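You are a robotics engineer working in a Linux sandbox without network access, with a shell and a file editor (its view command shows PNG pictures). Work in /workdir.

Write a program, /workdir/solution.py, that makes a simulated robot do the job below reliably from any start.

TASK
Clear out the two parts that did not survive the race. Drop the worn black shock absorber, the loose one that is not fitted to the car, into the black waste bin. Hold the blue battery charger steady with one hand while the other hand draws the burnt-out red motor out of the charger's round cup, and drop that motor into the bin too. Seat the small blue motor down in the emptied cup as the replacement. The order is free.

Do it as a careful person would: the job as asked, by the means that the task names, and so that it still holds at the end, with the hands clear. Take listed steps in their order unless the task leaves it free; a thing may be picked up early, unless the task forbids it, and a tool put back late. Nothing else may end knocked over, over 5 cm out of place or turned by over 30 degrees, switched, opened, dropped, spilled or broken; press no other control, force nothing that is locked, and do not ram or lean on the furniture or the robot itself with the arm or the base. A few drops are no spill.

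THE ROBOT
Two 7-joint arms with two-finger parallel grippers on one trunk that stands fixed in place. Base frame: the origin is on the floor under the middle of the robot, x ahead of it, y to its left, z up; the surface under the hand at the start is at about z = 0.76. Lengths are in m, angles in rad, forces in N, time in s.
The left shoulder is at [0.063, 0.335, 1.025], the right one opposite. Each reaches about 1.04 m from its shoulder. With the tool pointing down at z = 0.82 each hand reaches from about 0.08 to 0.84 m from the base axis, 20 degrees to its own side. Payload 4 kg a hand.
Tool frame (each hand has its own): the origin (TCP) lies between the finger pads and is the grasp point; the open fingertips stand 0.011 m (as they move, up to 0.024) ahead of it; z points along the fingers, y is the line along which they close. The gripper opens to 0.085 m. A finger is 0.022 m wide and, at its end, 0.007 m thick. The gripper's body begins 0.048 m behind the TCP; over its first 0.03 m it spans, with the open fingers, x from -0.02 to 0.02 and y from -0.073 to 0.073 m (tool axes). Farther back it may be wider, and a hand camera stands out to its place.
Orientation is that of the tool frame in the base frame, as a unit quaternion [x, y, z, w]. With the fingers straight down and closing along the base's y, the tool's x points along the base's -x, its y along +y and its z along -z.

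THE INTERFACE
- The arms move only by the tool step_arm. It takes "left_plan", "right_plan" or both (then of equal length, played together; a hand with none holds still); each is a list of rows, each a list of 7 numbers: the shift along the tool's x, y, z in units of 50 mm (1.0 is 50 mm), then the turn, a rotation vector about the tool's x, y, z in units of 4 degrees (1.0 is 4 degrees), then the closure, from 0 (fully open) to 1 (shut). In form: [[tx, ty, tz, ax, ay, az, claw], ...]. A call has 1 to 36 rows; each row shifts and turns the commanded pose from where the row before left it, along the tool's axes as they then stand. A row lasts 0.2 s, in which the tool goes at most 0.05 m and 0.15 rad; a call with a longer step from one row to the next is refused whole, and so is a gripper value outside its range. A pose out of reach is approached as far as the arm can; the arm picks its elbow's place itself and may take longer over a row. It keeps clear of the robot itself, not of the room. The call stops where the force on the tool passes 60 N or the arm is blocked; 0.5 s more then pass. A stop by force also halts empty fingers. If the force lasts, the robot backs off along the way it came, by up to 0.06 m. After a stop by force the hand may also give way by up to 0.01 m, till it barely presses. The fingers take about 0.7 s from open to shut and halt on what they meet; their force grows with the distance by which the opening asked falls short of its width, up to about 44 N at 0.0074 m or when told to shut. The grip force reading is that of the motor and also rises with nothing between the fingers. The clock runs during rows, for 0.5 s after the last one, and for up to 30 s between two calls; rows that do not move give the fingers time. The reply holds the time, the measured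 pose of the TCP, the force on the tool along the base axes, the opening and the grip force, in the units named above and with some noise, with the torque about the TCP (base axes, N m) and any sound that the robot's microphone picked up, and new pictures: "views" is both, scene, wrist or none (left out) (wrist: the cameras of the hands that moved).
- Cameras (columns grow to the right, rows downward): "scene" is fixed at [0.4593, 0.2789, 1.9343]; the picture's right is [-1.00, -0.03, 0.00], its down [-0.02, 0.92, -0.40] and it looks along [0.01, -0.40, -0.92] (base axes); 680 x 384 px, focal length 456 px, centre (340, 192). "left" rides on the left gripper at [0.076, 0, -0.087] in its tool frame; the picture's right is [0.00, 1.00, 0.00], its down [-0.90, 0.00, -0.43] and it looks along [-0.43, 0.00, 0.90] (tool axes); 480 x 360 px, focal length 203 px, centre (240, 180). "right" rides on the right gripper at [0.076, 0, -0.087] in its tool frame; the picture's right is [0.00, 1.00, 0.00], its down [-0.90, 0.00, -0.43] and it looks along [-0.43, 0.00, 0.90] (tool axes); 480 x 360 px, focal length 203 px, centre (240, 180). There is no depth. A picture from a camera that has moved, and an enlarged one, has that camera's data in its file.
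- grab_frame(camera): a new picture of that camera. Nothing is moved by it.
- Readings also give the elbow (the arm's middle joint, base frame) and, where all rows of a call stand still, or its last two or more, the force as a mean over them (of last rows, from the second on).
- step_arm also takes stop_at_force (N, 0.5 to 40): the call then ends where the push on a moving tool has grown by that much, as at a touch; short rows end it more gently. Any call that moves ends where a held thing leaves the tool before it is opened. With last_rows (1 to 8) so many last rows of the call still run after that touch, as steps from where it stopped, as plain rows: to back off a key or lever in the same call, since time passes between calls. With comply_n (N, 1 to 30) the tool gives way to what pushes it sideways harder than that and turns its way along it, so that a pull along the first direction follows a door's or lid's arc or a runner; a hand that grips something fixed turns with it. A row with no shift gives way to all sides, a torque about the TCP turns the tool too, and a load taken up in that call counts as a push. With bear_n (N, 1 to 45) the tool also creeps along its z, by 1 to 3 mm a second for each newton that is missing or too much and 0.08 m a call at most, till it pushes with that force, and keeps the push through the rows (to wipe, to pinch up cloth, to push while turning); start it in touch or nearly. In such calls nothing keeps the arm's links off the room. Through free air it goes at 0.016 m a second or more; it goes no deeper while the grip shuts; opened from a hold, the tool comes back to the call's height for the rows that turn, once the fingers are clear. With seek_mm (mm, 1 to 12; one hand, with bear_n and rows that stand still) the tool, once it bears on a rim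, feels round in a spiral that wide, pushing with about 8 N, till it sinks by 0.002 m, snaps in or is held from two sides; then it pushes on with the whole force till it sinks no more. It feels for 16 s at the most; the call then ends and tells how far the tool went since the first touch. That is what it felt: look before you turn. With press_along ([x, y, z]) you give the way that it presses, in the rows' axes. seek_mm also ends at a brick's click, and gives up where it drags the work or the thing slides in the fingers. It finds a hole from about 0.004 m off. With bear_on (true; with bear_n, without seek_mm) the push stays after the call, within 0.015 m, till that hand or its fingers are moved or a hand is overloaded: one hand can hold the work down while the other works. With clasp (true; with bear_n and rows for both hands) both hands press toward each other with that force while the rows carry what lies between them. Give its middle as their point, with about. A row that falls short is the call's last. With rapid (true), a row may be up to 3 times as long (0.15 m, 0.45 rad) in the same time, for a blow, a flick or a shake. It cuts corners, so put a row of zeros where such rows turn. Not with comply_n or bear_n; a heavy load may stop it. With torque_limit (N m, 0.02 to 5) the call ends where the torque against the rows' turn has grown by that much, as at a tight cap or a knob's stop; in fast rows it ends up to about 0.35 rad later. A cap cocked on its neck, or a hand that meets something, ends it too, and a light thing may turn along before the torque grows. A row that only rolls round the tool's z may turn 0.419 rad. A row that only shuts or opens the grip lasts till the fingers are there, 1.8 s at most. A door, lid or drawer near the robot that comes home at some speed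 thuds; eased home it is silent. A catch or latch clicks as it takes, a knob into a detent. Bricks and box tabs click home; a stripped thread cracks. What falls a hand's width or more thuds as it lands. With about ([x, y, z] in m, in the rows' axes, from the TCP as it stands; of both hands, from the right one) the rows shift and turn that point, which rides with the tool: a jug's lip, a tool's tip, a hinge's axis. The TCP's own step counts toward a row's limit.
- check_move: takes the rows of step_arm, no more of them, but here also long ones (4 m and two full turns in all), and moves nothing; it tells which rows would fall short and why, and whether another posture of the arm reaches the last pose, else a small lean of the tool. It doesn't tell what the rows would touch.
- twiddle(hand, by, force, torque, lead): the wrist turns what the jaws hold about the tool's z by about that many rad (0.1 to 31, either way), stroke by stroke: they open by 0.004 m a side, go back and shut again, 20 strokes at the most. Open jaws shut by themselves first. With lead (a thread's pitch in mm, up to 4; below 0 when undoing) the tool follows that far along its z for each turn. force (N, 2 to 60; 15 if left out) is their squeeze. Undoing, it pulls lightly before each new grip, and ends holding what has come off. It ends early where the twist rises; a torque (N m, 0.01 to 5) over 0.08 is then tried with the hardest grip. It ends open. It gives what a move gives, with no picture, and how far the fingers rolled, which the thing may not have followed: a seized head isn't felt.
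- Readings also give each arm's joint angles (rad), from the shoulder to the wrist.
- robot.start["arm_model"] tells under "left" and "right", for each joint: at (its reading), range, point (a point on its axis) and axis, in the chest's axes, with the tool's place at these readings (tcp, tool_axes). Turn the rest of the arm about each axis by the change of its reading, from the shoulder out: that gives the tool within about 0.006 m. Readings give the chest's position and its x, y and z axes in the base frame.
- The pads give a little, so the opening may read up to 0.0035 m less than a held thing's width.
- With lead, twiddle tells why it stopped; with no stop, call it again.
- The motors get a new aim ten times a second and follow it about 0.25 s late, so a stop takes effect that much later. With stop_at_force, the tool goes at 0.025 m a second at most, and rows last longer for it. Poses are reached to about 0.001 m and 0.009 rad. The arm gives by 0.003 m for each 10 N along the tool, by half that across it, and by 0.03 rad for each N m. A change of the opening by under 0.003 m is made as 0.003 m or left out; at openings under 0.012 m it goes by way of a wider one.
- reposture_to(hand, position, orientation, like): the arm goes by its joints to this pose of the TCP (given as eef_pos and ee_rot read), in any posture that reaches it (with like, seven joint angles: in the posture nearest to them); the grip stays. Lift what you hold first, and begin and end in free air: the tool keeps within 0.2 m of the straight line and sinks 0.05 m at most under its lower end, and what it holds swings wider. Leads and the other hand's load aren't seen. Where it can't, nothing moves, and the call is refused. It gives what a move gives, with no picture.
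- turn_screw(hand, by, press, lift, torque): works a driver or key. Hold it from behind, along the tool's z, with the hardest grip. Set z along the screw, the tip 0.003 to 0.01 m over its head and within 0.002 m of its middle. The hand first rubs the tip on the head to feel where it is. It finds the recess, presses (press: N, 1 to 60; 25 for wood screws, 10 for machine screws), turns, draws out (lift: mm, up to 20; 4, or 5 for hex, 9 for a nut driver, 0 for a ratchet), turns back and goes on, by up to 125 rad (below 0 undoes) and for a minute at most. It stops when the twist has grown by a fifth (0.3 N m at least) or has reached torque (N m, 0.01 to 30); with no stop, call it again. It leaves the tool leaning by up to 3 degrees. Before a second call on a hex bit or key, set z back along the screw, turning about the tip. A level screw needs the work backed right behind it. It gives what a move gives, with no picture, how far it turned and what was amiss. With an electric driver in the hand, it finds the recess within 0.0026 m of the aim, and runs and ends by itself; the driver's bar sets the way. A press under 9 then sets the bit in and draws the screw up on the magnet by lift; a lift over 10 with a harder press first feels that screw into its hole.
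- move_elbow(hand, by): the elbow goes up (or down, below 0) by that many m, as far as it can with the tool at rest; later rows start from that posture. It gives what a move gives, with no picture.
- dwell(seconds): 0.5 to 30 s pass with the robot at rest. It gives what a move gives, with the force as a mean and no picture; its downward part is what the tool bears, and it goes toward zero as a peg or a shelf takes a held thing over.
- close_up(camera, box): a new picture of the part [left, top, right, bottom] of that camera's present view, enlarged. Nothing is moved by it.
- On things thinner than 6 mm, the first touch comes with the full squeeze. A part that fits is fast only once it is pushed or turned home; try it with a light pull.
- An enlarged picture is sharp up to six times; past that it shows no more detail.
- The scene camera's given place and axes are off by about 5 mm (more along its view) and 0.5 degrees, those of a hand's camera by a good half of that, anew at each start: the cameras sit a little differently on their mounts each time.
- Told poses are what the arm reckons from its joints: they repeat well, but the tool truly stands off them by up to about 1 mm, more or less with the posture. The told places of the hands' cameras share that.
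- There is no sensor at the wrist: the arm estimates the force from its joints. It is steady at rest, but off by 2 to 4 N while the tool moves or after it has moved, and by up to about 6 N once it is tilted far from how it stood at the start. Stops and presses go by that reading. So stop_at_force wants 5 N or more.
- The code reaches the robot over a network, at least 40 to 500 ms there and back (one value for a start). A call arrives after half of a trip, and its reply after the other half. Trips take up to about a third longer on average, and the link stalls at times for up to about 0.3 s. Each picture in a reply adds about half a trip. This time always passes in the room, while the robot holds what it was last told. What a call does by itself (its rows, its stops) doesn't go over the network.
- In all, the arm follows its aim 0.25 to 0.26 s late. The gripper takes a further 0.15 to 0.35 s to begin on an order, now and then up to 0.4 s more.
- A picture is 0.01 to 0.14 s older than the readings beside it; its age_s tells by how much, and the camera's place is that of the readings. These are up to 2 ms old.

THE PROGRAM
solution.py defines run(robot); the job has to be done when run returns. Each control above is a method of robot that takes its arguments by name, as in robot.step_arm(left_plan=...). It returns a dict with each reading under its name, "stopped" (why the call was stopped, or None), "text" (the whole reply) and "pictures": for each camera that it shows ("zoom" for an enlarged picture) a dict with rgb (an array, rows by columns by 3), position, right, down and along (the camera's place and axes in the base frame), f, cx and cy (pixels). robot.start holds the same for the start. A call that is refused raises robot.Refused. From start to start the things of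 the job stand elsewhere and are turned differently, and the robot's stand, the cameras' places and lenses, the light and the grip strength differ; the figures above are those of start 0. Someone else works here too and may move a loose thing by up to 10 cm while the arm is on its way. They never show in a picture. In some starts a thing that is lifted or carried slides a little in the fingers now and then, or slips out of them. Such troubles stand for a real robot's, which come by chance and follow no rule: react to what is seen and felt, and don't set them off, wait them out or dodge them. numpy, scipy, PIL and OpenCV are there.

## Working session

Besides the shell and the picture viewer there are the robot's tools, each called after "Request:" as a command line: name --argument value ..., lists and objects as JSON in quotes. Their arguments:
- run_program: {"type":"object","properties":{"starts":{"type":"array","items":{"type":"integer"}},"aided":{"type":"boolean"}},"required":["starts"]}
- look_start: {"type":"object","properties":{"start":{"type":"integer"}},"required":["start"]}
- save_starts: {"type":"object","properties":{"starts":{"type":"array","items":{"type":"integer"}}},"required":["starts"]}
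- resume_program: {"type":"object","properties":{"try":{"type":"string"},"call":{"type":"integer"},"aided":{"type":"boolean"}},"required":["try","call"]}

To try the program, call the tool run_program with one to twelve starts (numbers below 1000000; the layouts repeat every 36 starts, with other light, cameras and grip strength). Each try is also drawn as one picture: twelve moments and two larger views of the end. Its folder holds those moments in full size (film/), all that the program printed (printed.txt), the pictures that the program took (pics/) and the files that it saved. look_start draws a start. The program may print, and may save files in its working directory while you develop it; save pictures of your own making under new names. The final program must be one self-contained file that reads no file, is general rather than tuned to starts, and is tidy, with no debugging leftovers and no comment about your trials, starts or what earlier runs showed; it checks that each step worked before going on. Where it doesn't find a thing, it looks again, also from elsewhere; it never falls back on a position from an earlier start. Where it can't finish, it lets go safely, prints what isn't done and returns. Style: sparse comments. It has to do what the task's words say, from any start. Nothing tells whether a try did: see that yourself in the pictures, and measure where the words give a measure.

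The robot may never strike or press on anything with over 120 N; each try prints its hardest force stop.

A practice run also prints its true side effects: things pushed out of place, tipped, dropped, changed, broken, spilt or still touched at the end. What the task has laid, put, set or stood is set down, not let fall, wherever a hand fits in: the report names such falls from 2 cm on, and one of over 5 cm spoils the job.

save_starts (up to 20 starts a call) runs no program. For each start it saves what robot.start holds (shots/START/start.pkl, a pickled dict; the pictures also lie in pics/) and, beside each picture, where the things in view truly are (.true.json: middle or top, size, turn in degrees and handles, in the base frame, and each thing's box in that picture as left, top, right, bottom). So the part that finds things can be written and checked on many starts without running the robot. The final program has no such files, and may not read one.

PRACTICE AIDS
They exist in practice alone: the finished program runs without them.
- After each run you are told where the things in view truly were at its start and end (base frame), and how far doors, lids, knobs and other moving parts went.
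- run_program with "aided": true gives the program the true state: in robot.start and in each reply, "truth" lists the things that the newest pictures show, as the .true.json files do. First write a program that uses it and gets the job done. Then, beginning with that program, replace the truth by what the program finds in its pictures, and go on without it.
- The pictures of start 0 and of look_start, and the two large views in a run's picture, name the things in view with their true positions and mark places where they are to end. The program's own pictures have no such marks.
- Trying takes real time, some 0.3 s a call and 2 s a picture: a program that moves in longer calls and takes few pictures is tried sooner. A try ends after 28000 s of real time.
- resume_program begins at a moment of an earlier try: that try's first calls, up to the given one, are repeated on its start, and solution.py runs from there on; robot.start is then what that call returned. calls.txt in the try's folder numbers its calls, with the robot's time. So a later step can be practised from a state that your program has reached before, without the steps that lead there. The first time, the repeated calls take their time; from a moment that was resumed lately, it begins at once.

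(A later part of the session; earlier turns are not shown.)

```bash
cd /workdir; ls dev | head -100; diff dev/clean.py dev/final_044.py; cat dev/build.sh; cat dev/exp_cord.py
```

```text
aided.py
allfake.sh
base0.py
binviews.py
brief.sh
build.sh
c1.py
clean.py
ed.py
exp.py
exp_cord.py
exp_dump.py
exp_far.py
exp_grip.py
fake.py
final_036.py
final_044.py
geo.py
gr.py
harness.py
kin0.py
logs.py
mont.py
old
p1_model.py
p2_pilot.py
p3_vision.py
p3b_sight.py
p4_job.py
q1.py
q10.py
q11.py
q12.py
q13.py
q14.py
q15.py
q16.py
q17.py
q18.py
q19.py
q2.py
q20.py
q21.py
q22.py
q23.py
q24.py
q25.py
q3.py
q4.py
q5.py
q6.py
q7.py
q8.py
q9.py
rl.py
sheet.py
spot.py
t1.py
t2.py
vt.py
vt1.py
vt2.py
vt3.py
vt4.py
vt5.py
vt6.py
vt7.py
vt8.py
vt9.py
watch.py
x1.py
1545c1545
<         """Goes as deep into the bin as the hand has room, turning upright where that helps: a long fall kicks the bin."""
---
>         """Goes as deep into the bin as the hand has room, for a short fall."""
1548d1547
<         solids = self.sight.solids(("bin",)) + bin_wall_solids(pose)
1550,1562c1549,1557
<         goals, found = np.c_[pose[0][0] + dx, pose[0][1] + dy, z], []
<         lean = Rotation.align_vectors([-UP], [r[:, 2]])[0].as_rotvec()
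<         for share in (0, 0.5, 1) if np.linalg.norm(lean) > 0.3 else (0,):
<             turned = turn(lean, share) @ r
<             path = between(p, r, goals, turned, np.arange(1, 11) / 10)
<             trail, good = arm.follow(np.tile(pilot.joints(hand), (len(z), 1)), *path)
<             room = np.minimum(pilot.clearance(hand, trail, solids, both=True).min(1),
<                               pilot.clearance(hand, trail, solids, hand_balls(self.opening())).min(1))
<             good &= (room > 0) & (arm.slack(trail).min(1) > 0.05)
<             merit = 5 * np.minimum(room, 0.012) - z - 1.2 * np.hypot(dx, dy)
<             found += [(merit[k], goals[k], turned) for k in np.flatnonzero(good)]
<         if found:
<             self.check_hold(pilot.glide(hand, [best_first(found)[0][1:]]))
---
>         goals = np.c_[pose[0][0] + dx, pose[0][1] + dy, z]
>         trail, good = arm.follow(np.tile(pilot.joints(hand), (len(z), 1)), *between(p, r, goals, r, np.arange(1, 11) / 10))
>         solids = self.sight.solids(("bin",)) + bin_wall_solids(pose)
>         room = np.minimum(pilot.clearance(hand, trail, solids, both=True).min(1),
>                           pilot.clearance(hand, trail, solids, hand_balls(self.opening())).min(1))
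>         good &= (room > 0) & (arm.slack(trail).min(1) > 0.05)
>         if good.any():
>             cost = z + 1.2 * np.hypot(dx, dy) - 5 * np.minimum(room, 0.012)
>             self.check_hold(pilot.glide(hand, [(goals[good][np.argmin(cost[good])], r)]))
#!/bin/bash
cd /workdir
cat dev/p1_model.py dev/p2_pilot.py dev/p3_vision.py dev/p3b_sight.py dev/p4_job.py > dev/clean.py
if [ "$1" = final ]; then cp dev/clean.py solution.py; else cat dev/clean.py dev/harness.py > solution.py; fi
python -m py_compile solution.py && wc -l dev/clean.py; rm -rf __pycache__


def run(robot):
    import time
    job = Job(robot)
    pilot, sight = job.pilot, job.sight
    sight.known["bench"] = upright(0.89, 0.478, TABLE_Z, 0.0)
    sight.known["bin"] = upright(0.292, 0.123, TABLE_Z)
    job.hand, job.held = "right", "red"
    pilot.claw["right"] = 1.0
    job.set_grasp((np.array([-0.03, 0, 0.01]), pointing(np.array([1.0, 0, 0]))))
    above = pilot.aim["right"]
    t = time.process_time()
    job.lower_into_bin(0.85)
    p, r = pilot.pose("right")
    print("tcp", p, "z", r[:, 2].round(2), "cpu", time.process_time() - t, pilot.force("right"), pilot.joints("right"))
    robot.grab_frame(camera="scene")
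    pilot.grip("right", job.opening()); job.let_go(); pilot.stay("right", 2)
    print(pilot.glide("right", [above]))
    robot.grab_frame(camera="right")
```

```bash
cd /workdir; wc -l dev/p*.py; cat dev/p4_job.py
```

```text
  291 dev/p1_model.py
  229 dev/p2_pilot.py
  355 dev/p3_vision.py
  323 dev/p3b_sight.py
  663 dev/p4_job.py
 1861 total


STAND_OFF, LIFT, PUSH = 0.075, 0.06, 0.1


def tip_drop(rotation, width):
    """How far the lowest corner of the fingertips lies under the TCP."""
    return (-rotation[..., 2, 2] * tip_reach(width) + 0.011 * np.abs(rotation[..., 2, 0])
            + (width / 2 + 0.005) * np.abs(rotation[..., 2, 1]))


def closing_room(position, rotation, widest, narrowest, solids):
    """How near the fingertips come to the solids while they close."""
    width, x, side, y, back = grid(np.linspace(widest, narrowest, 4), [-0.011, 0, 0.011], [-1, 1], [0, 0.007], [0, 0.006])
    corners = np.c_[x, side * (width / 2 + y), tip_reach(width) - back]
    near = [solid for solid in solids if distance_to([solid], position[:1]).min(initial=1) < 0.15]
    return distance_to(near, position[:, None] + corners @ rotation.transpose(0, 2, 1)).min(1)


def camera_under(rotation):
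    return rotation[:, 2, 0] < -0.1


def motor_grips(pose):
    """Tool poses that grip the can near its top, and the style of each: its tilt, roll and depth on the motor."""
    base, axis = pose[0], pose[1][:, 2]
    side = unit(np.cross(UP, axis)) if axis[2] < 0.99 else np.array([0.0, 1, 0])
    styles = np.transpose(grid(np.radians(np.arange(0, 161, 5)), [0, np.pi], [0.013, 0.006]))
    azimuth, style = grid(np.radians(np.arange(-180, 180, 10)), np.arange(len(styles)))
    tilt, roll, depth = styles[style].T
    rotation = np.array([np.cross(side, axis), side, axis]).T @ leaning(azimuth, tilt, roll)
    position = base + axis * 0.0395 - rotation[:, :, 2] * (tip_reach(2 * MOTOR_RADIUS) - depth)[:, None]
    floor = base[2] - MOTOR_RADIUS * np.hypot(*axis[:2])
    keep = (rotation[:, 2, 2] < 0.1) & (position[:, 2] - tip_drop(rotation, 2 * MOTOR_RADIUS) > floor + 0.001)
    keep &= (depth > 0.01) | (tilt > 0.5)
    return position[keep], rotation[keep], style[keep], 100 * (depth[keep] - 0.013)


def shock_grips(pose, places, solids):
    """Tool poses that grip the shock absorber across its body at these places along it, and the merit of each."""
    middle, axis = pose[0], pose[1][:, 2]
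    skew, tilt, roll, along, over = grid(np.radians(np.arange(-55, 56, 5)), np.radians(np.arange(-65, 66, 5)),
                                         [0, np.pi], places, [0.0015, 0.0055])
    azimuth, pivot = np.arctan2(axis[1], axis[0]), middle + axis * along[:, None]
    rotation = leaning(azimuth + skew, tilt, roll)
    position = pivot - rotation[:, :, 2] * (tip_reach(2 * SHOCK_RADIUS) - 0.005)
    position[:, 2] = middle[2] - SHOCK_RADIUS + over + tip_drop(rotation, 2 * SHOCK_RADIUS)
    # The closing fingers swing it square to them.
    share, end = grid(np.linspace(0, 1, 4), [-SHOCK_LENGTH / 2, SHOCK_LENGTH / 2])
    room = distance_to(solids, pivot[:, None] + heading(azimuth + skew[:, None] * share) * (end - along[:, None])[..., None])
    merit = -3 * skew ** 2 - 0.8 * np.abs(tilt) - 400 * over - 0.3 * camera_under(rotation)
    return position, rotation, np.where(room.min(1) < np.minimum(room[:, :2].min(1) - 0.001, 0.006), -np.inf, merit)


def end_grips(name, pose, solids):
    """Tool poses that grip a lying thing by its two ends, and the merit of each."""
    axis, tip = pose[1][:, 2], tip_reach(0.06)
    middle = pose[0] + axis * (0 if name == "shock" else MOTOR_SHAFT / 2)
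    tilt, roll, aside, depth = grid(np.radians(np.arange(-70, 71, 5)), [0, np.pi], [-0.007, -0.004, 0, 0.004, 0.007],
                                    [0.0025, 0.004, 0.008])
    rotation = leaning(np.arctan2(axis[1], axis[0]) + np.pi / 2 + 0 * tilt, tilt, roll)
    position = middle - rotation[:, :, 0] * aside[:, None] - rotation[:, :, 2] * (tip - depth)[:, None]
    margin = np.min([closing_room(position, rotation, OPEN, 0.06, solids), depth, 0.011 - np.abs(aside)], axis=0)
    return position, rotation, 500 * margin - 4 - np.abs(tilt) - 0.3 * camera_under(rotation)


class Reach:
    """One way for a hand to come to a pose along its fingers."""

    def __init__(self, hand, index, position, rotation, width, trail, merit):
        self.hand, self.index, self.position, self.rotation = hand, index, position, rotation
        self.width, self.trail, self.merit = width, trail, merit
        self.ready = position - rotation[:, 2] * STAND_OFF


class Handler:
    """Takes, carries and sets down things, one at a time."""

    def __init__(self, robot):
        self.pilot = Pilot(robot)
        self.sight = Sight(self.pilot)
        self.hand = self.held = self.grasp = self.rest = None
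        self.failed = []

    def reaches(self, hand, position, rotation, width, merit, solids, onward=UP * LIFT, most=40):
        """The best ways to these poses and onward from them, with the postures from the stand-off point on."""
        pilot, arm = self.pilot, self.pilot.arms[hand]
        balls = hand_balls(width)
        centres = position[:, None] + balls[:, :3] @ rotation.transpose(0, 2, 1)
        fits = np.flatnonzero((distance_to(solids, centres) - balls[:, 3] - balls[:, 4]).min(1) > 0)
        q, index = arm.postures(position[fits], rotation[fits], (-1.0, -0.5, 0.0, 0.5, 1.0))
        good = arm.slack(q) > 0.12
        q, index = q[good], fits[index[good]]
        if not len(q):
            return []
        wide = balls[balls[:, 3] > 0.01]
        room = pilot.clearance(hand, q, solids, wide)
        score = (merit[index] + 40 * np.minimum(room, 0.03) + 2 * np.minimum(arm.slack(q), 0.45)
                 - 0.12 * np.linalg.norm(q - pilot.joints(hand), axis=1) - 0.1 * q[:, 2] ** 2)
        for reach in [reach for reach in self.failed if reach.hand == hand]:
            score -= 2 * ((np.linalg.norm(position[index] - reach.position, axis=1) < 0.02)
                          & ((rotation[index] * reach.rotation).sum((1, 2)) > 2.85))
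        best = [k for k in np.argsort(-score) if room[k] > 0][:12 * most]
        if not best:
            return []
        q, index, score = q[best], index[best], score[best]
        p, r, shares = position[index], rotation[index], np.linspace(0.2, 1, 5)
        back, good = arm.follow(q, *between(p, r, p - r[:, :, 2] * STAND_OFF, r, shares))
        good &= (pilot.clearance(hand, back, solids, balls).min(1) > 0) & (arm.slack(back).min(1) > 0.08)
        on, free = arm.follow(q, *between(p, r, p + onward, r, shares))
        good &= free & (pilot.clearance(hand, on, solids, wide).min(1) > 0) & (arm.slack(on).min(1) > 0.05)
        trail = np.concatenate([back[:, ::-1], q[:, None], on], 1)
        picks = np.flatnonzero(good)
        picks = picks[np.sort(np.unique(index[picks], return_index=True)[1])][:most]
        return [Reach(hand, index[k], p[k], r[k], width, trail[k], score[k]) for k in picks]

    def is_at(self, reach):
        p, r = self.pilot.aim[reach.hand]
        return np.linalg.norm(p - reach.ready) < 0.04 and (r * reach.rotation).sum() > 2.85

    def come_to(self, reach):
        pilot, hand = self.pilot, reach.hand
        if abs(pilot.width(hand) - reach.width) > 0.003:
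            pilot.grip(hand, reach.width)
        if not self.is_at(reach) or np.abs(pilot.joints(hand) - reach.trail[0]).max() > 0.15:
            pilot.travel(hand, reach.trail[0], self.sight.solids(), reach.trail[1:])
        pilot.glide(hand, [(reach.ready, reach.rotation)])

    def close_in(self, name, plan):
        """Goes to the stand-off point of the best reach, looks from there and plans anew until the plan holds."""
        looker = None
        for _ in range(8):
            self.sight.need(name)
            reaches = looker and plan((looker,)) or plan(HANDS)
            if not reaches and name in self.sight.glimpsed:
                self.sight.search(name)
                continue
            if not reaches:
                raise NoWay(f"no hand can get at the {NAMES[name]}")
            reach = max(reaches, key=lambda r: r.merit + 0.5 * self.is_at(r))
            holds = reach.hand == looker and self.is_at(reach)
            try:
                self.come_to(reach)
            except NoWay:
                self.failed.append(reach)
                looker = None
                continue
            if holds:
                return reach
            looker = reach.hand
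            self.sight.inspect(name, looker)
        raise Trouble(f"the hand does not get to the {NAMES[name]}")

    def pinch(self, name, reach, thinnest, thickest):
        """Goes in, watching that the thing stays where it is, and grips; or else backs out."""
        pilot, hand = self.pilot, reach.hand
        for way_left in (0.04, 0.0):
            goal = reach.position - reach.rotation[:, 2] * way_left
            if self.sight.has_moved(name, hand):
                pilot.glide(hand, [(reach.ready, reach.rotation)])
                self.sight.inspect(name, hand)
                raise Upset(f"the {NAMES[name]} was moved")
            pilot.glide(hand, [(goal, reach.rotation)], 0.02, stop_at_force=9)
            if np.linalg.norm(pilot.pose(hand)[0] - goal) > 0.005:
                break
        else:
            if thinnest < pilot.grip(hand, 0) < thickest:
                return
        self.failed.append(reach)
        self.back_out(reach)
        raise Trouble(f"the grip missed the {NAMES[name]}")

    def back_out(self, reach, rise=0.0):
        pilot, hand = self.pilot, reach.hand
        pilot.grip(hand, reach.width)
        if rise:
            pilot.shift(hand, UP * rise)
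        p, r = pilot.aim[hand]
        for _ in range(2):
            if not pilot.glide(hand, [(p - r[:, 2] * STAND_OFF, r)], 0.02):
                break

    def take(self, name, reach):
        pilot, hand = self.pilot, reach.hand
        by_ends = abs(reach.rotation[:, 1] @ self.sight.known[name][1][:, 2]) > 0.9
        self.pinch(name, reach, *((0.035, 0.07) if by_ends else (0.009, 0.025) if name == "shock" else (0.031, 0.039)))
        (p, r), (base, turned) = pilot.aim[hand], self.sight.known.pop(name)
        base, turned = (base - p) @ r, r.T @ turned
        if not by_ends:
            # The fingers draw the thing to their middle and square to them.
            base[1], turned = 0, Rotation.align_vectors([turned[:, 2] * [1, 0, 1]], [turned[:, 2]])[0].as_matrix() @ turned
        self.hand, self.held, self.rest = hand, name, r @ turned
        self.set_grasp((base, turned))
        self.failed.append(reach)
        self.check_hold(pilot.shift(hand, UP * LIFT, 0.012))
        self.failed.pop()

    def opening(self):
        return min(max(self.pilot.width(self.hand) + 0.016, 0.04), OPEN)

    def set_grasp(self, grasp):
        """Notes the held thing's pose in the tool frame."""
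        along, radius = ((-0.024, 0, 0.024), 0.01) if self.held == "shock" else ((0.012, 0.035), 0.021)
        self.grasp = grasp
        self.pilot.load[self.hand] = np.array([[*(grasp[0] + grasp[1][:, 2] * s), radius, 0.002] for s in along])

    def let_go(self):
        self.pilot.load[self.hand] = np.empty((0, 5))
        self.hand = self.held = None

    def check_hold(self, stopped=None):
        pilot, hand, name = self.pilot, self.hand, self.held
        if stopped:
            pilot.stay(hand, 4)
        if pilot.width(hand) < 0.0015:
            self.let_go()
            self.sight.lost[name] = pilot.pose(hand)[0]
            pilot.call("dwell", seconds=2)
            raise Upset(f"the {NAMES[name]} slipped out of the fingers")
        if stopped:
            raise Trouble(f"the {hand} arm was stopped: {stopped}")

    def fall_risk(self, points):
        """Cost per metre of carrying the thing here: a fall is worse from high up, on other things or near an edge."""
        sight = self.sight
        spots = np.concatenate([points[..., :2], 0 * points[..., :1] + 0.79], -1)
        crowded = ramp(distance_to([solid for solid in sight.solids(("bin",)) if solid[7] > 0.78], spots), 0.09, 0.02)
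        crowded = np.maximum(crowded, ~within(TABLE, local(sight.known["bench"], points), -0.1))
        crowded = crowded + 3 * ramp(distance_to([post(lump, 0.0, 0.8) for lump in sight.lumps], spots), 0.12, 0.05)
        risk = 0.5 + (points[..., 2] - TABLE_Z) * (6 + 30 * crowded)
        if self.held == "blue":
            return risk + 50 * (sight.in_bin(points, -0.03) & (points[..., 2] > BIN_TOP))
        return np.where(sight.in_bin(points, 0.025), 0.5, risk)

    def carry(self, position, rotation, merit):
        """Carries the held thing to one of the tool poses, low and over open bench where it can. Returns which."""
        pilot, hand, solids = self.pilot, self.hand, self.sight.solids()
        arm, random = pilot.arms[hand], pilot.random
        q, index = arm.postures(position, rotation, (-1.0, -0.5, 0.0, 0.5, 1.0))
        room = pilot.clearance(hand, q, solids) if len(q) else np.empty(0)
        good = (room > 0) & (arm.slack(q) > 0.12)
        if not good.any():
            raise NoWay(f"the {hand} hand cannot bring the {NAMES[self.held]} there")
        score = (merit[index] + 30 * np.minimum(room, 0.03) + 2 * np.minimum(arm.slack(q), 0.4))[good]
        q, index = q[good], index[good]
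        p0, r0 = pilot.aim[hand]
        twist = Rotation.from_matrix(r0.T @ rotation[index]).as_rotvec()
        odds = np.exp(2 * (score - 0.5 * np.linalg.norm(twist, axis=1)))
        count = 500
        pick = random.choice(len(q), count, p=odds / odds.sum())
        p3, r3 = position[index[pick]], rotation[index[pick]]
        spread = 0.3 * np.linalg.norm((p3 - p0)[:, :2], axis=1, keepdims=True)
        p1 = p0 + (p3 - p0) * random.uniform(0, 0.9, (count, 1))
        p1[:, :2] += random.normal(size=(count, 2)) * spread * random.uniform(0, 1, (count, 1))
        p1[:, 2] = p0[2] + random.exponential(0.03, count)
        p2 = p1.copy()
        p2[:, 2] = np.maximum(p1[:, 2], p3[:, 2])
        shares = np.sort(random.uniform(0, 1, (count, 2)))
        r1, r2 = (r0 @ Rotation.from_rotvec(twist[pick] * shares[:, k, None]).as_matrix() for k in (0, 1))
        stations = [(np.tile(p0, (count, 1)), np.tile(r0, (count, 1, 1))), (p1, r1), (p2, r2), (p3, r3)]
        legs = [between(*a, *b, np.arange(1, 15) / 14) for a, b in itertools.pairwise(stations)]
        path, turned = (np.concatenate(part, 1) for part in zip(*legs))
        trail, good = arm.follow(np.tile(pilot.joints(hand), (count, 1)), path, turned)
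        room = pilot.clearance(hand, trail, solids)
        travelled = np.linalg.norm(path - p0, axis=2)
        good &= (room > np.minimum(pilot.clearance(hand, pilot.joints(hand), solids) - 0.002 + 0.2 * travelled, 0)).all(1)
        good &= arm.slack(trail[:, 3:]).min(1) > 0.06
        steps = np.linalg.norm(np.diff(path, axis=1), axis=2)
        worth = (merit[index[pick]] + 2 * np.minimum(arm.slack(trail[:, -1]), 0.4) + 20 * np.minimum(room[:, -1], 0.03)
                 + 40 * np.minimum(room + 0.3 * np.maximum(0, 0.1 - travelled), 0.025).min(1)
                 - (steps * self.fall_risk(path[:, 1:])).sum(1) - 0.2 * np.linalg.norm(twist[pick], axis=1))
< truncated lines 278-360 >
... in (0, 0.5, 1) if np.linalg.norm(lean) > 0.3 else (0,):
            turned = turn(lean, share) @ r
            path = between(p, r, goals, turned, np.arange(1, 11) / 10)
            trail, good = arm.follow(np.tile(pilot.joints(hand), (len(z), 1)), *path)
            room = np.minimum(pilot.clearance(hand, trail, solids, both=True).min(1),
                              pilot.clearance(hand, trail, solids, hand_balls(self.opening())).min(1))
            good &= (room > 0) & (arm.slack(trail).min(1) > 0.05)
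            merit = 5 * np.minimum(room, 0.012) - z - 1.2 * np.hypot(dx, dy)
            found += [(merit[k], goals[k], turned) for k in np.flatnonzero(good)]
        if found:
            self.check_hold(pilot.glide(hand, [best_first(found)[0][1:]]))

    def throw_away(self):
        pilot, sight, hand = self.pilot, self.sight, self.hand
        sight.follow_bin("scene")
        for _ in range(4):
            self.carry(*self.drop_poses())
            sure = sight.follow_bin(hand)
            if not sure:
                sight.follow_bin("scene")
            if sight.in_bin(pilot.pose(hand)[0], 0.055):
                break
        else:
            raise Trouble("the hand does not get over the bin")
        above = pilot.aim[hand]
        try:
            self.lower_into_bin(BIN_TOP - 0.01 if not sure else 0.95 if self.held == "shock" else 0.85)
            pilot.grip(hand, self.opening())
            self.let_go()
            pilot.stay(hand, 2)
        finally:
            pilot.glide(hand, [above])
        sight.follow_bin(hand)  # the fall may have shifted it
        if pilot.grip(hand, 0) > 0.003:
            raise Trouble("something is still between the fingers")

    def grip_reaches(self, name, hand, styles=None, most=40):
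        """Ways to grip a loose thing; styles, if given, holds the merit of each usable style of grip on a motor."""
        sight, pose = self.sight, self.sight.known[name]
        others = sight.solids((name,))
        if name == "shock":
            grips = [(*shock_grips(pose, (-0.008, -0.004, 0.002), others), (0.036, 0.046, 0.056), 2 * SHOCK_RADIUS),
                     (*shock_grips(pose, (-0.012, -0.002, 0.008), others), (0.03,), 2 * SHOCK_RADIUS)]
        else:
            position, rotation, style, merit = motor_grips(pose)
            merit = merit - 1.2 * np.abs(np.arccos(np.clip(-rotation[:, 2, 2], -1, 1)) - 0.35) - 0.3 * camera_under(rotation)
            if styles is not None:
                merit = merit + [styles.get(s, -np.inf) for s in style]
            grips = [(position, rotation, merit - loss, (width,), 2 * MOTOR_RADIUS) for width, loss in ((0.06, 0), (0.048, 0.6))]
        if styles is None and abs(pose[1][2, 2]) < 0.2:
            grips.append((*end_grips(name, pose, others), (OPEN,), 0.06))
        cords = sight.cords_near(pose[0], 0.08)
        for solids in [sight.solids() + cords] + [sight.solids()] * bool(cords):
            for position, rotation, merit, widths, shut in grips:
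                found = []
                for width in widths:
                    free = np.isfinite(merit) & (closing_room(position, rotation, width, shut, others) > 0)
                    found += self.reaches(hand, position[free], rotation[free], width, merit[free], solids, most=most)
                if found:
                    return found
        return []

    def waste_reaches(self, name, hands, most=20):
        found = []
        for hand in hands:
            merit = self.bin_merit(hand)
            for reach in self.grip_reaches(name, hand, most=most) if np.isfinite(merit) else []:
                reach.merit += merit
                found.append(reach)
        return found

    def push_reaches(self, hands):
        """Ways for shut fingers to get behind the shock absorber where it lies along the pit board's edge."""
        sight = self.sight
        if not sight.board_edge():
            return []
        out, push = sight.board_edge()
        along = unit(push)
        if any(sight.cords_near(sight.known["shock"][0] + push * share, 0.03) for share in np.linspace(0.3, 1.1, 15)):
            return []
        tilt, cant, aside = grid(np.radians(np.arange(0, 46, 5)), [0, 0.12, 0.24], [0.004, 0.006])
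        rotation = turn(np.cross(UP, out), cant) @ leaning(np.arctan2(along[1], along[0]) + 0 * tilt, -tilt)
        position = sight.known["shock"][0] + out * aside[:, None] - along * 0.05 - rotation[:, :, 2] * tip_reach(0)
        position[:, 2] = PLATE_Z + 0.001 + tip_drop(rotation, 0.004)
        solids = [solid for solid in sight.solids() if solid[7] != BOARD_Z]
        return [reach for hand in hands for reach in
                self.reaches(hand, position, rotation, 0.0, -tilt - 2 * cant - 100 * aside, solids, along * PUSH)]

    def push_out(self):
        """Slides the shock absorber along the pit board's edge, stroke by stroke, till it lies free."""
        pilot, sight = self.pilot, self.sight
        for _ in range(5):
            if not sight.board_edge():
                return
            reach = self.close_in("shock", self.push_reaches)
            hand, push = reach.hand, sight.board_edge()[1]
            pilot.glide(hand, [(reach.position, reach.rotation)], 0.02, stop_at_force=9)
            if np.linalg.norm(pilot.pose(hand)[0] - reach.position) < 0.004:
                pilot.shift(hand, unit(push) * min(np.linalg.norm(push) + 0.009, PUSH), 0.01, stop_at_force=15)
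            else:
                self.failed.append(reach)
            self.back_out(reach)
            sight.inspect("shock", hand)

    def pick_up(self, name, plan):
        """Takes a loose thing by one of the planned grips; if there is none, it is first moved to a better place."""
        def any_grip(hands):
            return [reach for hand in hands for reach in self.grip_reaches(name, hand)]

        try:
            reach = self.close_in(name, plan)
        except NoWay:
            if name == "shock" and self.sight.board_edge() and not any_grip(HANDS):
                self.push_out()
            else:
                self.take(name, self.close_in(name, any_grip))
                self.put_down()
            reach = self.close_in(name, plan)
        self.take(name, reach)

    def hold_reaches(self, hand):
        """Pinches on the walls of the charger's battery tray, with the fingertips just over its deck."""
        charger = self.sight.known["charger"]
        spots = [(-0.0735, 0.038, np.pi / 2), (0.0735, 0.04, np.pi / 2)]
        spots += [(x, y, 0.0) for x in (-0.052, -0.025, 0.0, 0.03) for y in (0.0665, 0.0095)]
        spot, tilt, roll = grid(np.arange(len(spots)), np.radians(np.arange(-65, 66, 5)), [0, np.pi])
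        spots = np.array(spots)[spot]
        rotation = leaning(yaw_of(charger) + spots[:, 2], tilt, roll)
        position = np.c_[placed(charger, spots[:, :2]), DECK_Z + 0.002 + tip_drop(rotation, 0)]
        position[:, :2] -= rotation[:, :2, 2] * (tip_reach(0) - 0.004)
        merit = -np.abs(tilt) - 0.3 * camera_under(rotation) + 6 * np.linalg.norm(spots[:, :2] - CUP, axis=1)
        return self.reaches(hand, position, rotation, 0.022, merit, self.sight.solids(), 0 * UP, 60)

    def paired_holds(self, hands):
        """Holds on the charger that leave the other hand room to draw the red motor."""
        self.sight.need("red")
        pilot, found = self.pilot, []
        for hand in hands:
            draws = self.grip_reaches("red", other(hand), most=150)
            if not draws:
                continue
            merits = np.array([draw.merit for draw in draws]) + max(self.bin_merit(other(hand)), -5)
            trails = np.vstack([draw.trail[[0, 5, -1]] for draw in draws])
            centres, radii, _ = pilot.arms[other(hand)].body(trails, hand_balls(0.06))
            for hold in self.hold_reaches(hand):
                body, body_radii, _ = pilot.arms[hand].body(hold.trail[-1], hand_balls(0.003))
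                gap = gap_between(centres, radii, body[0], body_radii).reshape(-1, 3).min(1)
                if gap.max() > 0.022:
                    hold.merit += (merits + 40 * np.minimum(gap, 0.06))[gap > 0.022].max()
                    found.append(hold)
        return found

    def draw_red(self):
        pilot = self.pilot
        hold = self.close_in("charger", self.paired_holds)
        self.pinch("charger", hold, 0.001, 0.008)
        try:
            pilot.bear(hold.hand, 14, bear_on=True)
            pilot.busy = hold.hand
            self.take("red", self.close_in("red", lambda _: self.grip_reaches("red", other(hold.hand))))
        except NoWay:
            self.failed.append(hold)
            raise
        finally:
            pilot.busy = None
            self.back_out(hold, 0.008)

    def discard(self, name):
        sight = self.sight
        last = sight.lost.get(name)
        if last is not None and sight.in_bin(last, 0.035) and last[2] > 0.84:
            del sight.lost[name]
            return
        sight.need(name)
        if sight.in_bin(sight.known[name][0], 0.02):
            del sight.known[name]
            return
        if name == "red" and np.linalg.norm(sight.known[name][0] - sight.cup()) < 0.025:
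            self.draw_red()
        else:
            self.pick_up(name, lambda hands: self.waste_reaches(name, hands))
        self.throw_away()

    def blue_reaches(self, hands):
        """Grips on the blue motor with which the hand also gets down to the cup."""
        position, rotation, style, merit = motor_grips(upright(*self.sight.cup()))
        merit -= 3 * np.maximum(np.arccos(np.clip(-rotation[:, 2, 2], -1, 1)) - 0.6, 0)
        found = []
        for hand in hands:
            seats = self.reaches(hand, position, rotation, 0.052, merit, self.sight.solids(("blue",)), most=2000)
            styles = {style[seat.index]: 0.5 * seat.merit for seat in reversed(seats)}
            found += self.grip_reaches("blue", hand, styles)
        return found

    def lower_into_cup(self):
        """Lines the held motor up with the cup by sight and lowers it by feel. True if it got to the cup's floor."""
        pilot, sight, hand = self.pilot, self.sight, self.hand

        def over_cup(gap):
            r = pilot.aim[hand][1]
            r = pointing(r @ self.grasp[1][:, 2]).T @ r
            return sight.cup() + UP * gap - r @ self.grasp[0], r

        def height():
            p, r = pilot.pose(hand)
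            return (p + r @ self.grasp[0])[2] - CUP_FLOOR_Z

        view = sight.look(hand)
        self.set_grasp(sight.in_hand(hand, "blue", self.grasp, view))
        if view.likeness("charger", sight.known["charger"])[1] < 0.25 or not sight.detect("charger", hand, view):
            sight.follow_charger()
        if np.linalg.norm(over_cup(LIFT)[0] - pilot.aim[hand][0]) > 0.025:
            return False
        self.check_hold(pilot.glide(hand, [over_cup(0.045)], 0.015))
        pilot.shift(hand, -UP * 0.055, 0.01, stop_at_force=8)
        if height() > 0.003:
            pilot.bear(hand, 10)
        if height() > 0.007:
            pilot.bear(hand, 10, seek_mm=7)
        self.check_hold()
        if height() < 0.007:
            return True
        self.check_hold(pilot.glide(hand, [(pilot.aim[hand][0] + UP * 0.02, pilot.aim[hand][1]), over_cup(LIFT)], 0.015))
        return False

    def seat_blue(self):
        sight = self.sight
        sight.need("blue")
        if not sight.in_cup("blue"):
            if sight.known["blue"][1][2, 2] < 0.9:
                sight.search("charger")  # a sideways grip hides the cup from the hand's camera later on
            self.pick_up("blue", self.blue_reaches)
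            yaws = np.radians(np.arange(0, 360, 5))
            for _ in range(4):
                way = self.hover(np.tile(sight.cup(), (len(yaws), 1)), turn(UP, yaws), 0 * yaws)
                if self.lower_into_cup():
                    break
                self.failed.append(way)
            else:
                raise Trouble("the blue motor does not go into the cup")
            self.release(way)
            view = sight.look(way.hand)
            sight.detect("charger", way.hand, view)
            if not (sight.detect("blue", way.hand, view) and sight.in_cup("blue")):
                sight.search("blue")
        if not sight.in_cup("blue"):
            raise Trouble("the blue motor is not down in the cup")

    def cup_is_free(self):
        sight = self.sight
        place = sight.known["red"][0] if "red" in sight.known else sight.lost.get("red")
        return place is None or np.linalg.norm((place - sight.cup())[:2]) > 0.06

    def free_hands(self):
        """Sets down what is still held; failing that, lowers it till it touches something."""
        try:
            if self.held:
                self.put_down()
        except Trouble:
            if self.held:
                hand, name = self.hand, self.held
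                self.pilot.shift(hand, -UP * 0.35, 0.02, stop_at_force=6)
                self.pilot.grip(hand, 0.06)
                self.let_go()
                self.sight.lost[name] = self.pilot.pose(hand)[0] * [1, 1, 0]
                self.pilot.shift(hand, UP * 0.1)

    def work(self, undone):
        """Does the steps in undone, which maps each to the reason why it is not done yet."""
        sight = self.sight
        sight.orient()
        sight.need("charger")
        with contextlib.suppress(Missing):
            sight.need("blue")  # so that the arms keep clear of it
        sight.note("red", upright(*sight.cup()))
        queue, setbacks = list(undone), dict.fromkeys(undone, 0.0)
        while queue:
            name = queue.pop(0)
            try:
                if name != "blue":
                    self.discard(name)
                elif self.cup_is_free():
                    self.seat_blue()
                else:
                    raise Trouble("the cup is not empty")
                del undone[name]
            except Exception as trouble:
                undone[name] = str(trouble)
                self.free_hands()
                if isinstance(trouble, NoWay) and not sight.in_cup(name):
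                    sight.forget(name)
                setbacks[name] += {Upset: 0.5, Missing: 2}.get(type(trouble), 1)
                if setbacks[name] < 4:
                    queue.insert(0 if isinstance(trouble, Upset) else len(queue), name)


def run(robot):
    job = Job(robot)
    undone = dict.fromkeys(("red", "shock", "blue"), "it was not begun")
    try:
        job.work(undone)
        for hand in HANDS:
            if job.pilot.pose(hand)[0][2] < 1.15:
                job.pilot.park(hand, job.sight.solids())
    except Exception as trouble:
        print(f"Stopped: {trouble}.")
    for name, reason in undone.items():
        print(f"Not done: the {NAMES[name]} is not in the {'cup' if name == 'blue' else 'bin'} ({reason}).")
    if not undone:
        print("Done: the shock absorber and the red motor are in the bin, and the blue motor is in the cup.")
```

```bash
cd /workdir; sed -n 275,400p dev/p4_job.py
```

```text
            self.check_hold()
            self.check_hold(pilot.glide(hand, [(p[k], r[k]) for p, r in stations[1:]], 0.035))
            return index[pick[k]]
        k = np.argmax(score - 0.2 * np.linalg.norm(q - pilot.joints(hand), axis=1))
        try:
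            pilot.travel(hand, q[k], solids)
        except Trouble:
            pilot.stay(hand, 4)
            raise
        finally:
            self.check_hold()
        return index[k]

    def hover(self, position, rotation, merit):
        """Carries the held thing to just over one of these poses of its own. Returns the hand's way down to it."""
        turned = rotation @ self.grasp[1].T
        ways = self.reaches(self.hand, position - turned @ self.grasp[0], turned, self.opening(), merit,
                            self.sight.solids(), most=72)
        if not ways:
            raise NoWay(f"the {self.hand} hand cannot set the {NAMES[self.held]} down there")
        return ways[self.carry(*(np.array(part) for part in zip(*((w.position + UP * LIFT, w.rotation, w.merit) for w in ways))))]

    def release(self, way):
        """Opens the fingers round the thing where it stands, and backs out."""
        (p, r), name = self.pilot.pose(self.hand), self.held
        self.sight.note(name, (p + r @ self.grasp[0], r @ self.grasp[1]))
        self.let_go()
        self.back_out(way)

    def put_down(self):
        """Sets the held thing on open bench that both hands reach: upright if it can, or else pointing at the robot."""
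        sight, pilot = self.sight, self.pilot
        spots = np.transpose(grid(np.arange(0.3, 0.85, 0.03), np.arange(-0.45, 0.46, 0.03), [0.79]))
        levels = np.array([[sight.ground(spot + off) for off in 0.05 * heading(np.arange(8) * np.pi / 4)] for spot in spots])
        room = distance_to([solid for solid in sight.solids() if solid[7] > 0.775] + sight.cords_near(spots[0], 2), spots)
        good = (np.ptp(levels, axis=1) == 0) & (room > 0.05) & within(TABLE, local(sight.known["bench"], spots), -0.1)
        worth = (15 * np.minimum(room, 0.12) - 4 * np.linalg.norm(spots[:, :2] - [0.55, 0], axis=1)
                 - 2 * np.linalg.norm(spots - pilot.aim[self.hand][0], axis=1))
        best = [k for k in np.argsort(-worth) if good[k]][:60:2]
        rests = [(np.eye(3), 0.0, 2.0)] if self.held != "shock" else []
        if not rests or self.rest[2, 2] < 0.3:
            rests.append((self.rest, SHOCK_RADIUS if self.held == "shock" else MOTOR_RADIUS, 0.0))
        spot, yaw, rest = grid(np.array(best, int), np.radians(np.arange(0, 360, 15)), np.arange(len(rests)))
        rotation, height, bonus = (np.array(part)[rest] for part in zip(*rests))
        rotation = turn(UP, yaw) @ rotation
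        way = self.hover(np.c_[spots[spot, :2], levels[spot, 0] + height], rotation, worth[spot] + bonus - rotation[:, 0, 2])
        pilot.shift(self.hand, -UP * (LIFT + 0.006), 0.015, stop_at_force=6)
        self.check_hold()
        self.release(way)


class Job(Handler):
    """The task's three steps."""

    def drop_poses(self):
        """Tool poses over the bin, and the merit of each: the steeper the hand, the deeper it gets in."""
        tilts = np.radians([0, 15, 30, 45, 50, 55, 60, 65, 75, 90])
        azimuth, tilt, roll, inward = grid(np.radians(np.arange(-180, 180, 15)), tilts, [0, np.pi], [0, 0.025, 0.05])
        position = np.r_[self.sight.known["bin"][0][:2], BIN_TOP + 0.07] - heading(azimuth) * inward[:, None]
        merit = -25 * inward - 3 * np.maximum(tilt - 0.15, 0) - 6 * np.maximum(tilt - 0.9, 0)
        return position, leaning(azimuth, tilt, roll), merit

    def bin_merit(self, hand):
        """How well this hand gets over the bin; minus infinity if it does not."""
        position, rotation, merit = self.drop_poses()
        q, index = self.pilot.arms[hand].postures(position, rotation, (0.0,))
        if not len(q):
            return -np.inf
        good = (self.pilot.arms[hand].slack(q) > 0.15) & (self.pilot.clearance(hand, q, self.sight.solids(), both=False) > 0.005)
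        return 0.5 * merit[index[good]].max(initial=-np.inf)

    def lower_into_bin(self, lowest):
        """Goes as deep into the bin as the hand has room, turning upright where that helps: a long fall kicks the bin."""
        pilot, hand, pose = self.pilot, self.hand, self.sight.known["bin"]
        (p, r), arm = pilot.aim[hand], pilot.arms[hand]
        solids = self.sight.solids(("bin",)) + bin_wall_solids(pose)
        dx, dy, z = grid(np.arange(-0.04, 0.041, 0.01), np.arange(-0.04, 0.041, 0.01), np.arange(lowest, p[2], 0.02))
        goals, found = np.c_[pose[0][0] + dx, pose[0][1] + dy, z], []
        lean = Rotation.align_vectors([-UP], [r[:, 2]])[0].as_rotvec()
        for share in (0, 0.5, 1) if np.linalg.norm(lean) > 0.3 else (0,):
            turned = turn(lean, share) @ r
            path = between(p, r, goals, turned, np.arange(1, 11) / 10)
            trail, good = arm.follow(np.tile(pilot.joints(hand), (len(z), 1)), *path)
            room = np.minimum(pilot.clearance(hand, trail, solids, both=True).min(1),
                              pilot.clearance(hand, trail, solids, hand_balls(self.opening())).min(1))
            good &= (room > 0) & (arm.slack(trail).min(1) > 0.05)
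            merit = 5 * np.minimum(room, 0.012) - z - 1.2 * np.hypot(dx, dy)
            found += [(merit[k], goals[k], turned) for k in np.flatnonzero(good)]
        if found:
            self.check_hold(pilot.glide(hand, [best_first(found)[0][1:]]))

    def throw_away(self):
        pilot, sight, hand = self.pilot, self.sight, self.hand
        sight.follow_bin("scene")
        for _ in range(4):
            self.carry(*self.drop_poses())
            sure = sight.follow_bin(hand)
            if not sure:
                sight.follow_bin("scene")
            if sight.in_bin(pilot.pose(hand)[0], 0.055):
                break
        else:
            raise Trouble("the hand does not get over the bin")
        above = pilot.aim[hand]
        try:
            self.lower_into_bin(BIN_TOP - 0.01 if not sure else 0.95 if self.held == "shock" else 0.85)
            pilot.grip(hand, self.opening())
            self.let_go()
            pilot.stay(hand, 2)
        finally:
            pilot.glide(hand, [above])
        sight.follow_bin(hand)  # the fall may have shifted it
        if pilot.grip(hand, 0) > 0.003:
            raise Trouble("something is still between the fingers")

    def grip_reaches(self, name, hand, styles=None, most=40):
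        """Ways to grip a loose thing; styles, if given, holds the merit of each usable style of grip on a motor."""
        sight, pose = self.sight, self.sight.known[name]
        others = sight.solids((name,))
        if name == "shock":
            grips = [(*shock_grips(pose, (-0.008, -0.004, 0.002), others), (0.036, 0.046, 0.056), 2 * SHOCK_RADIUS),
                     (*shock_grips(pose, (-0.012, -0.002, 0.008), others), (0.03,), 2 * SHOCK_RADIUS)]
        else:
            position, rotation, style, merit = motor_grips(pose)
            merit = merit - 1.2 * np.abs(np.arccos(np.clip(-rotation[:, 2, 2], -1, 1)) - 0.35) - 0.3 * camera_under(rotation)
            if styles is not None:
```

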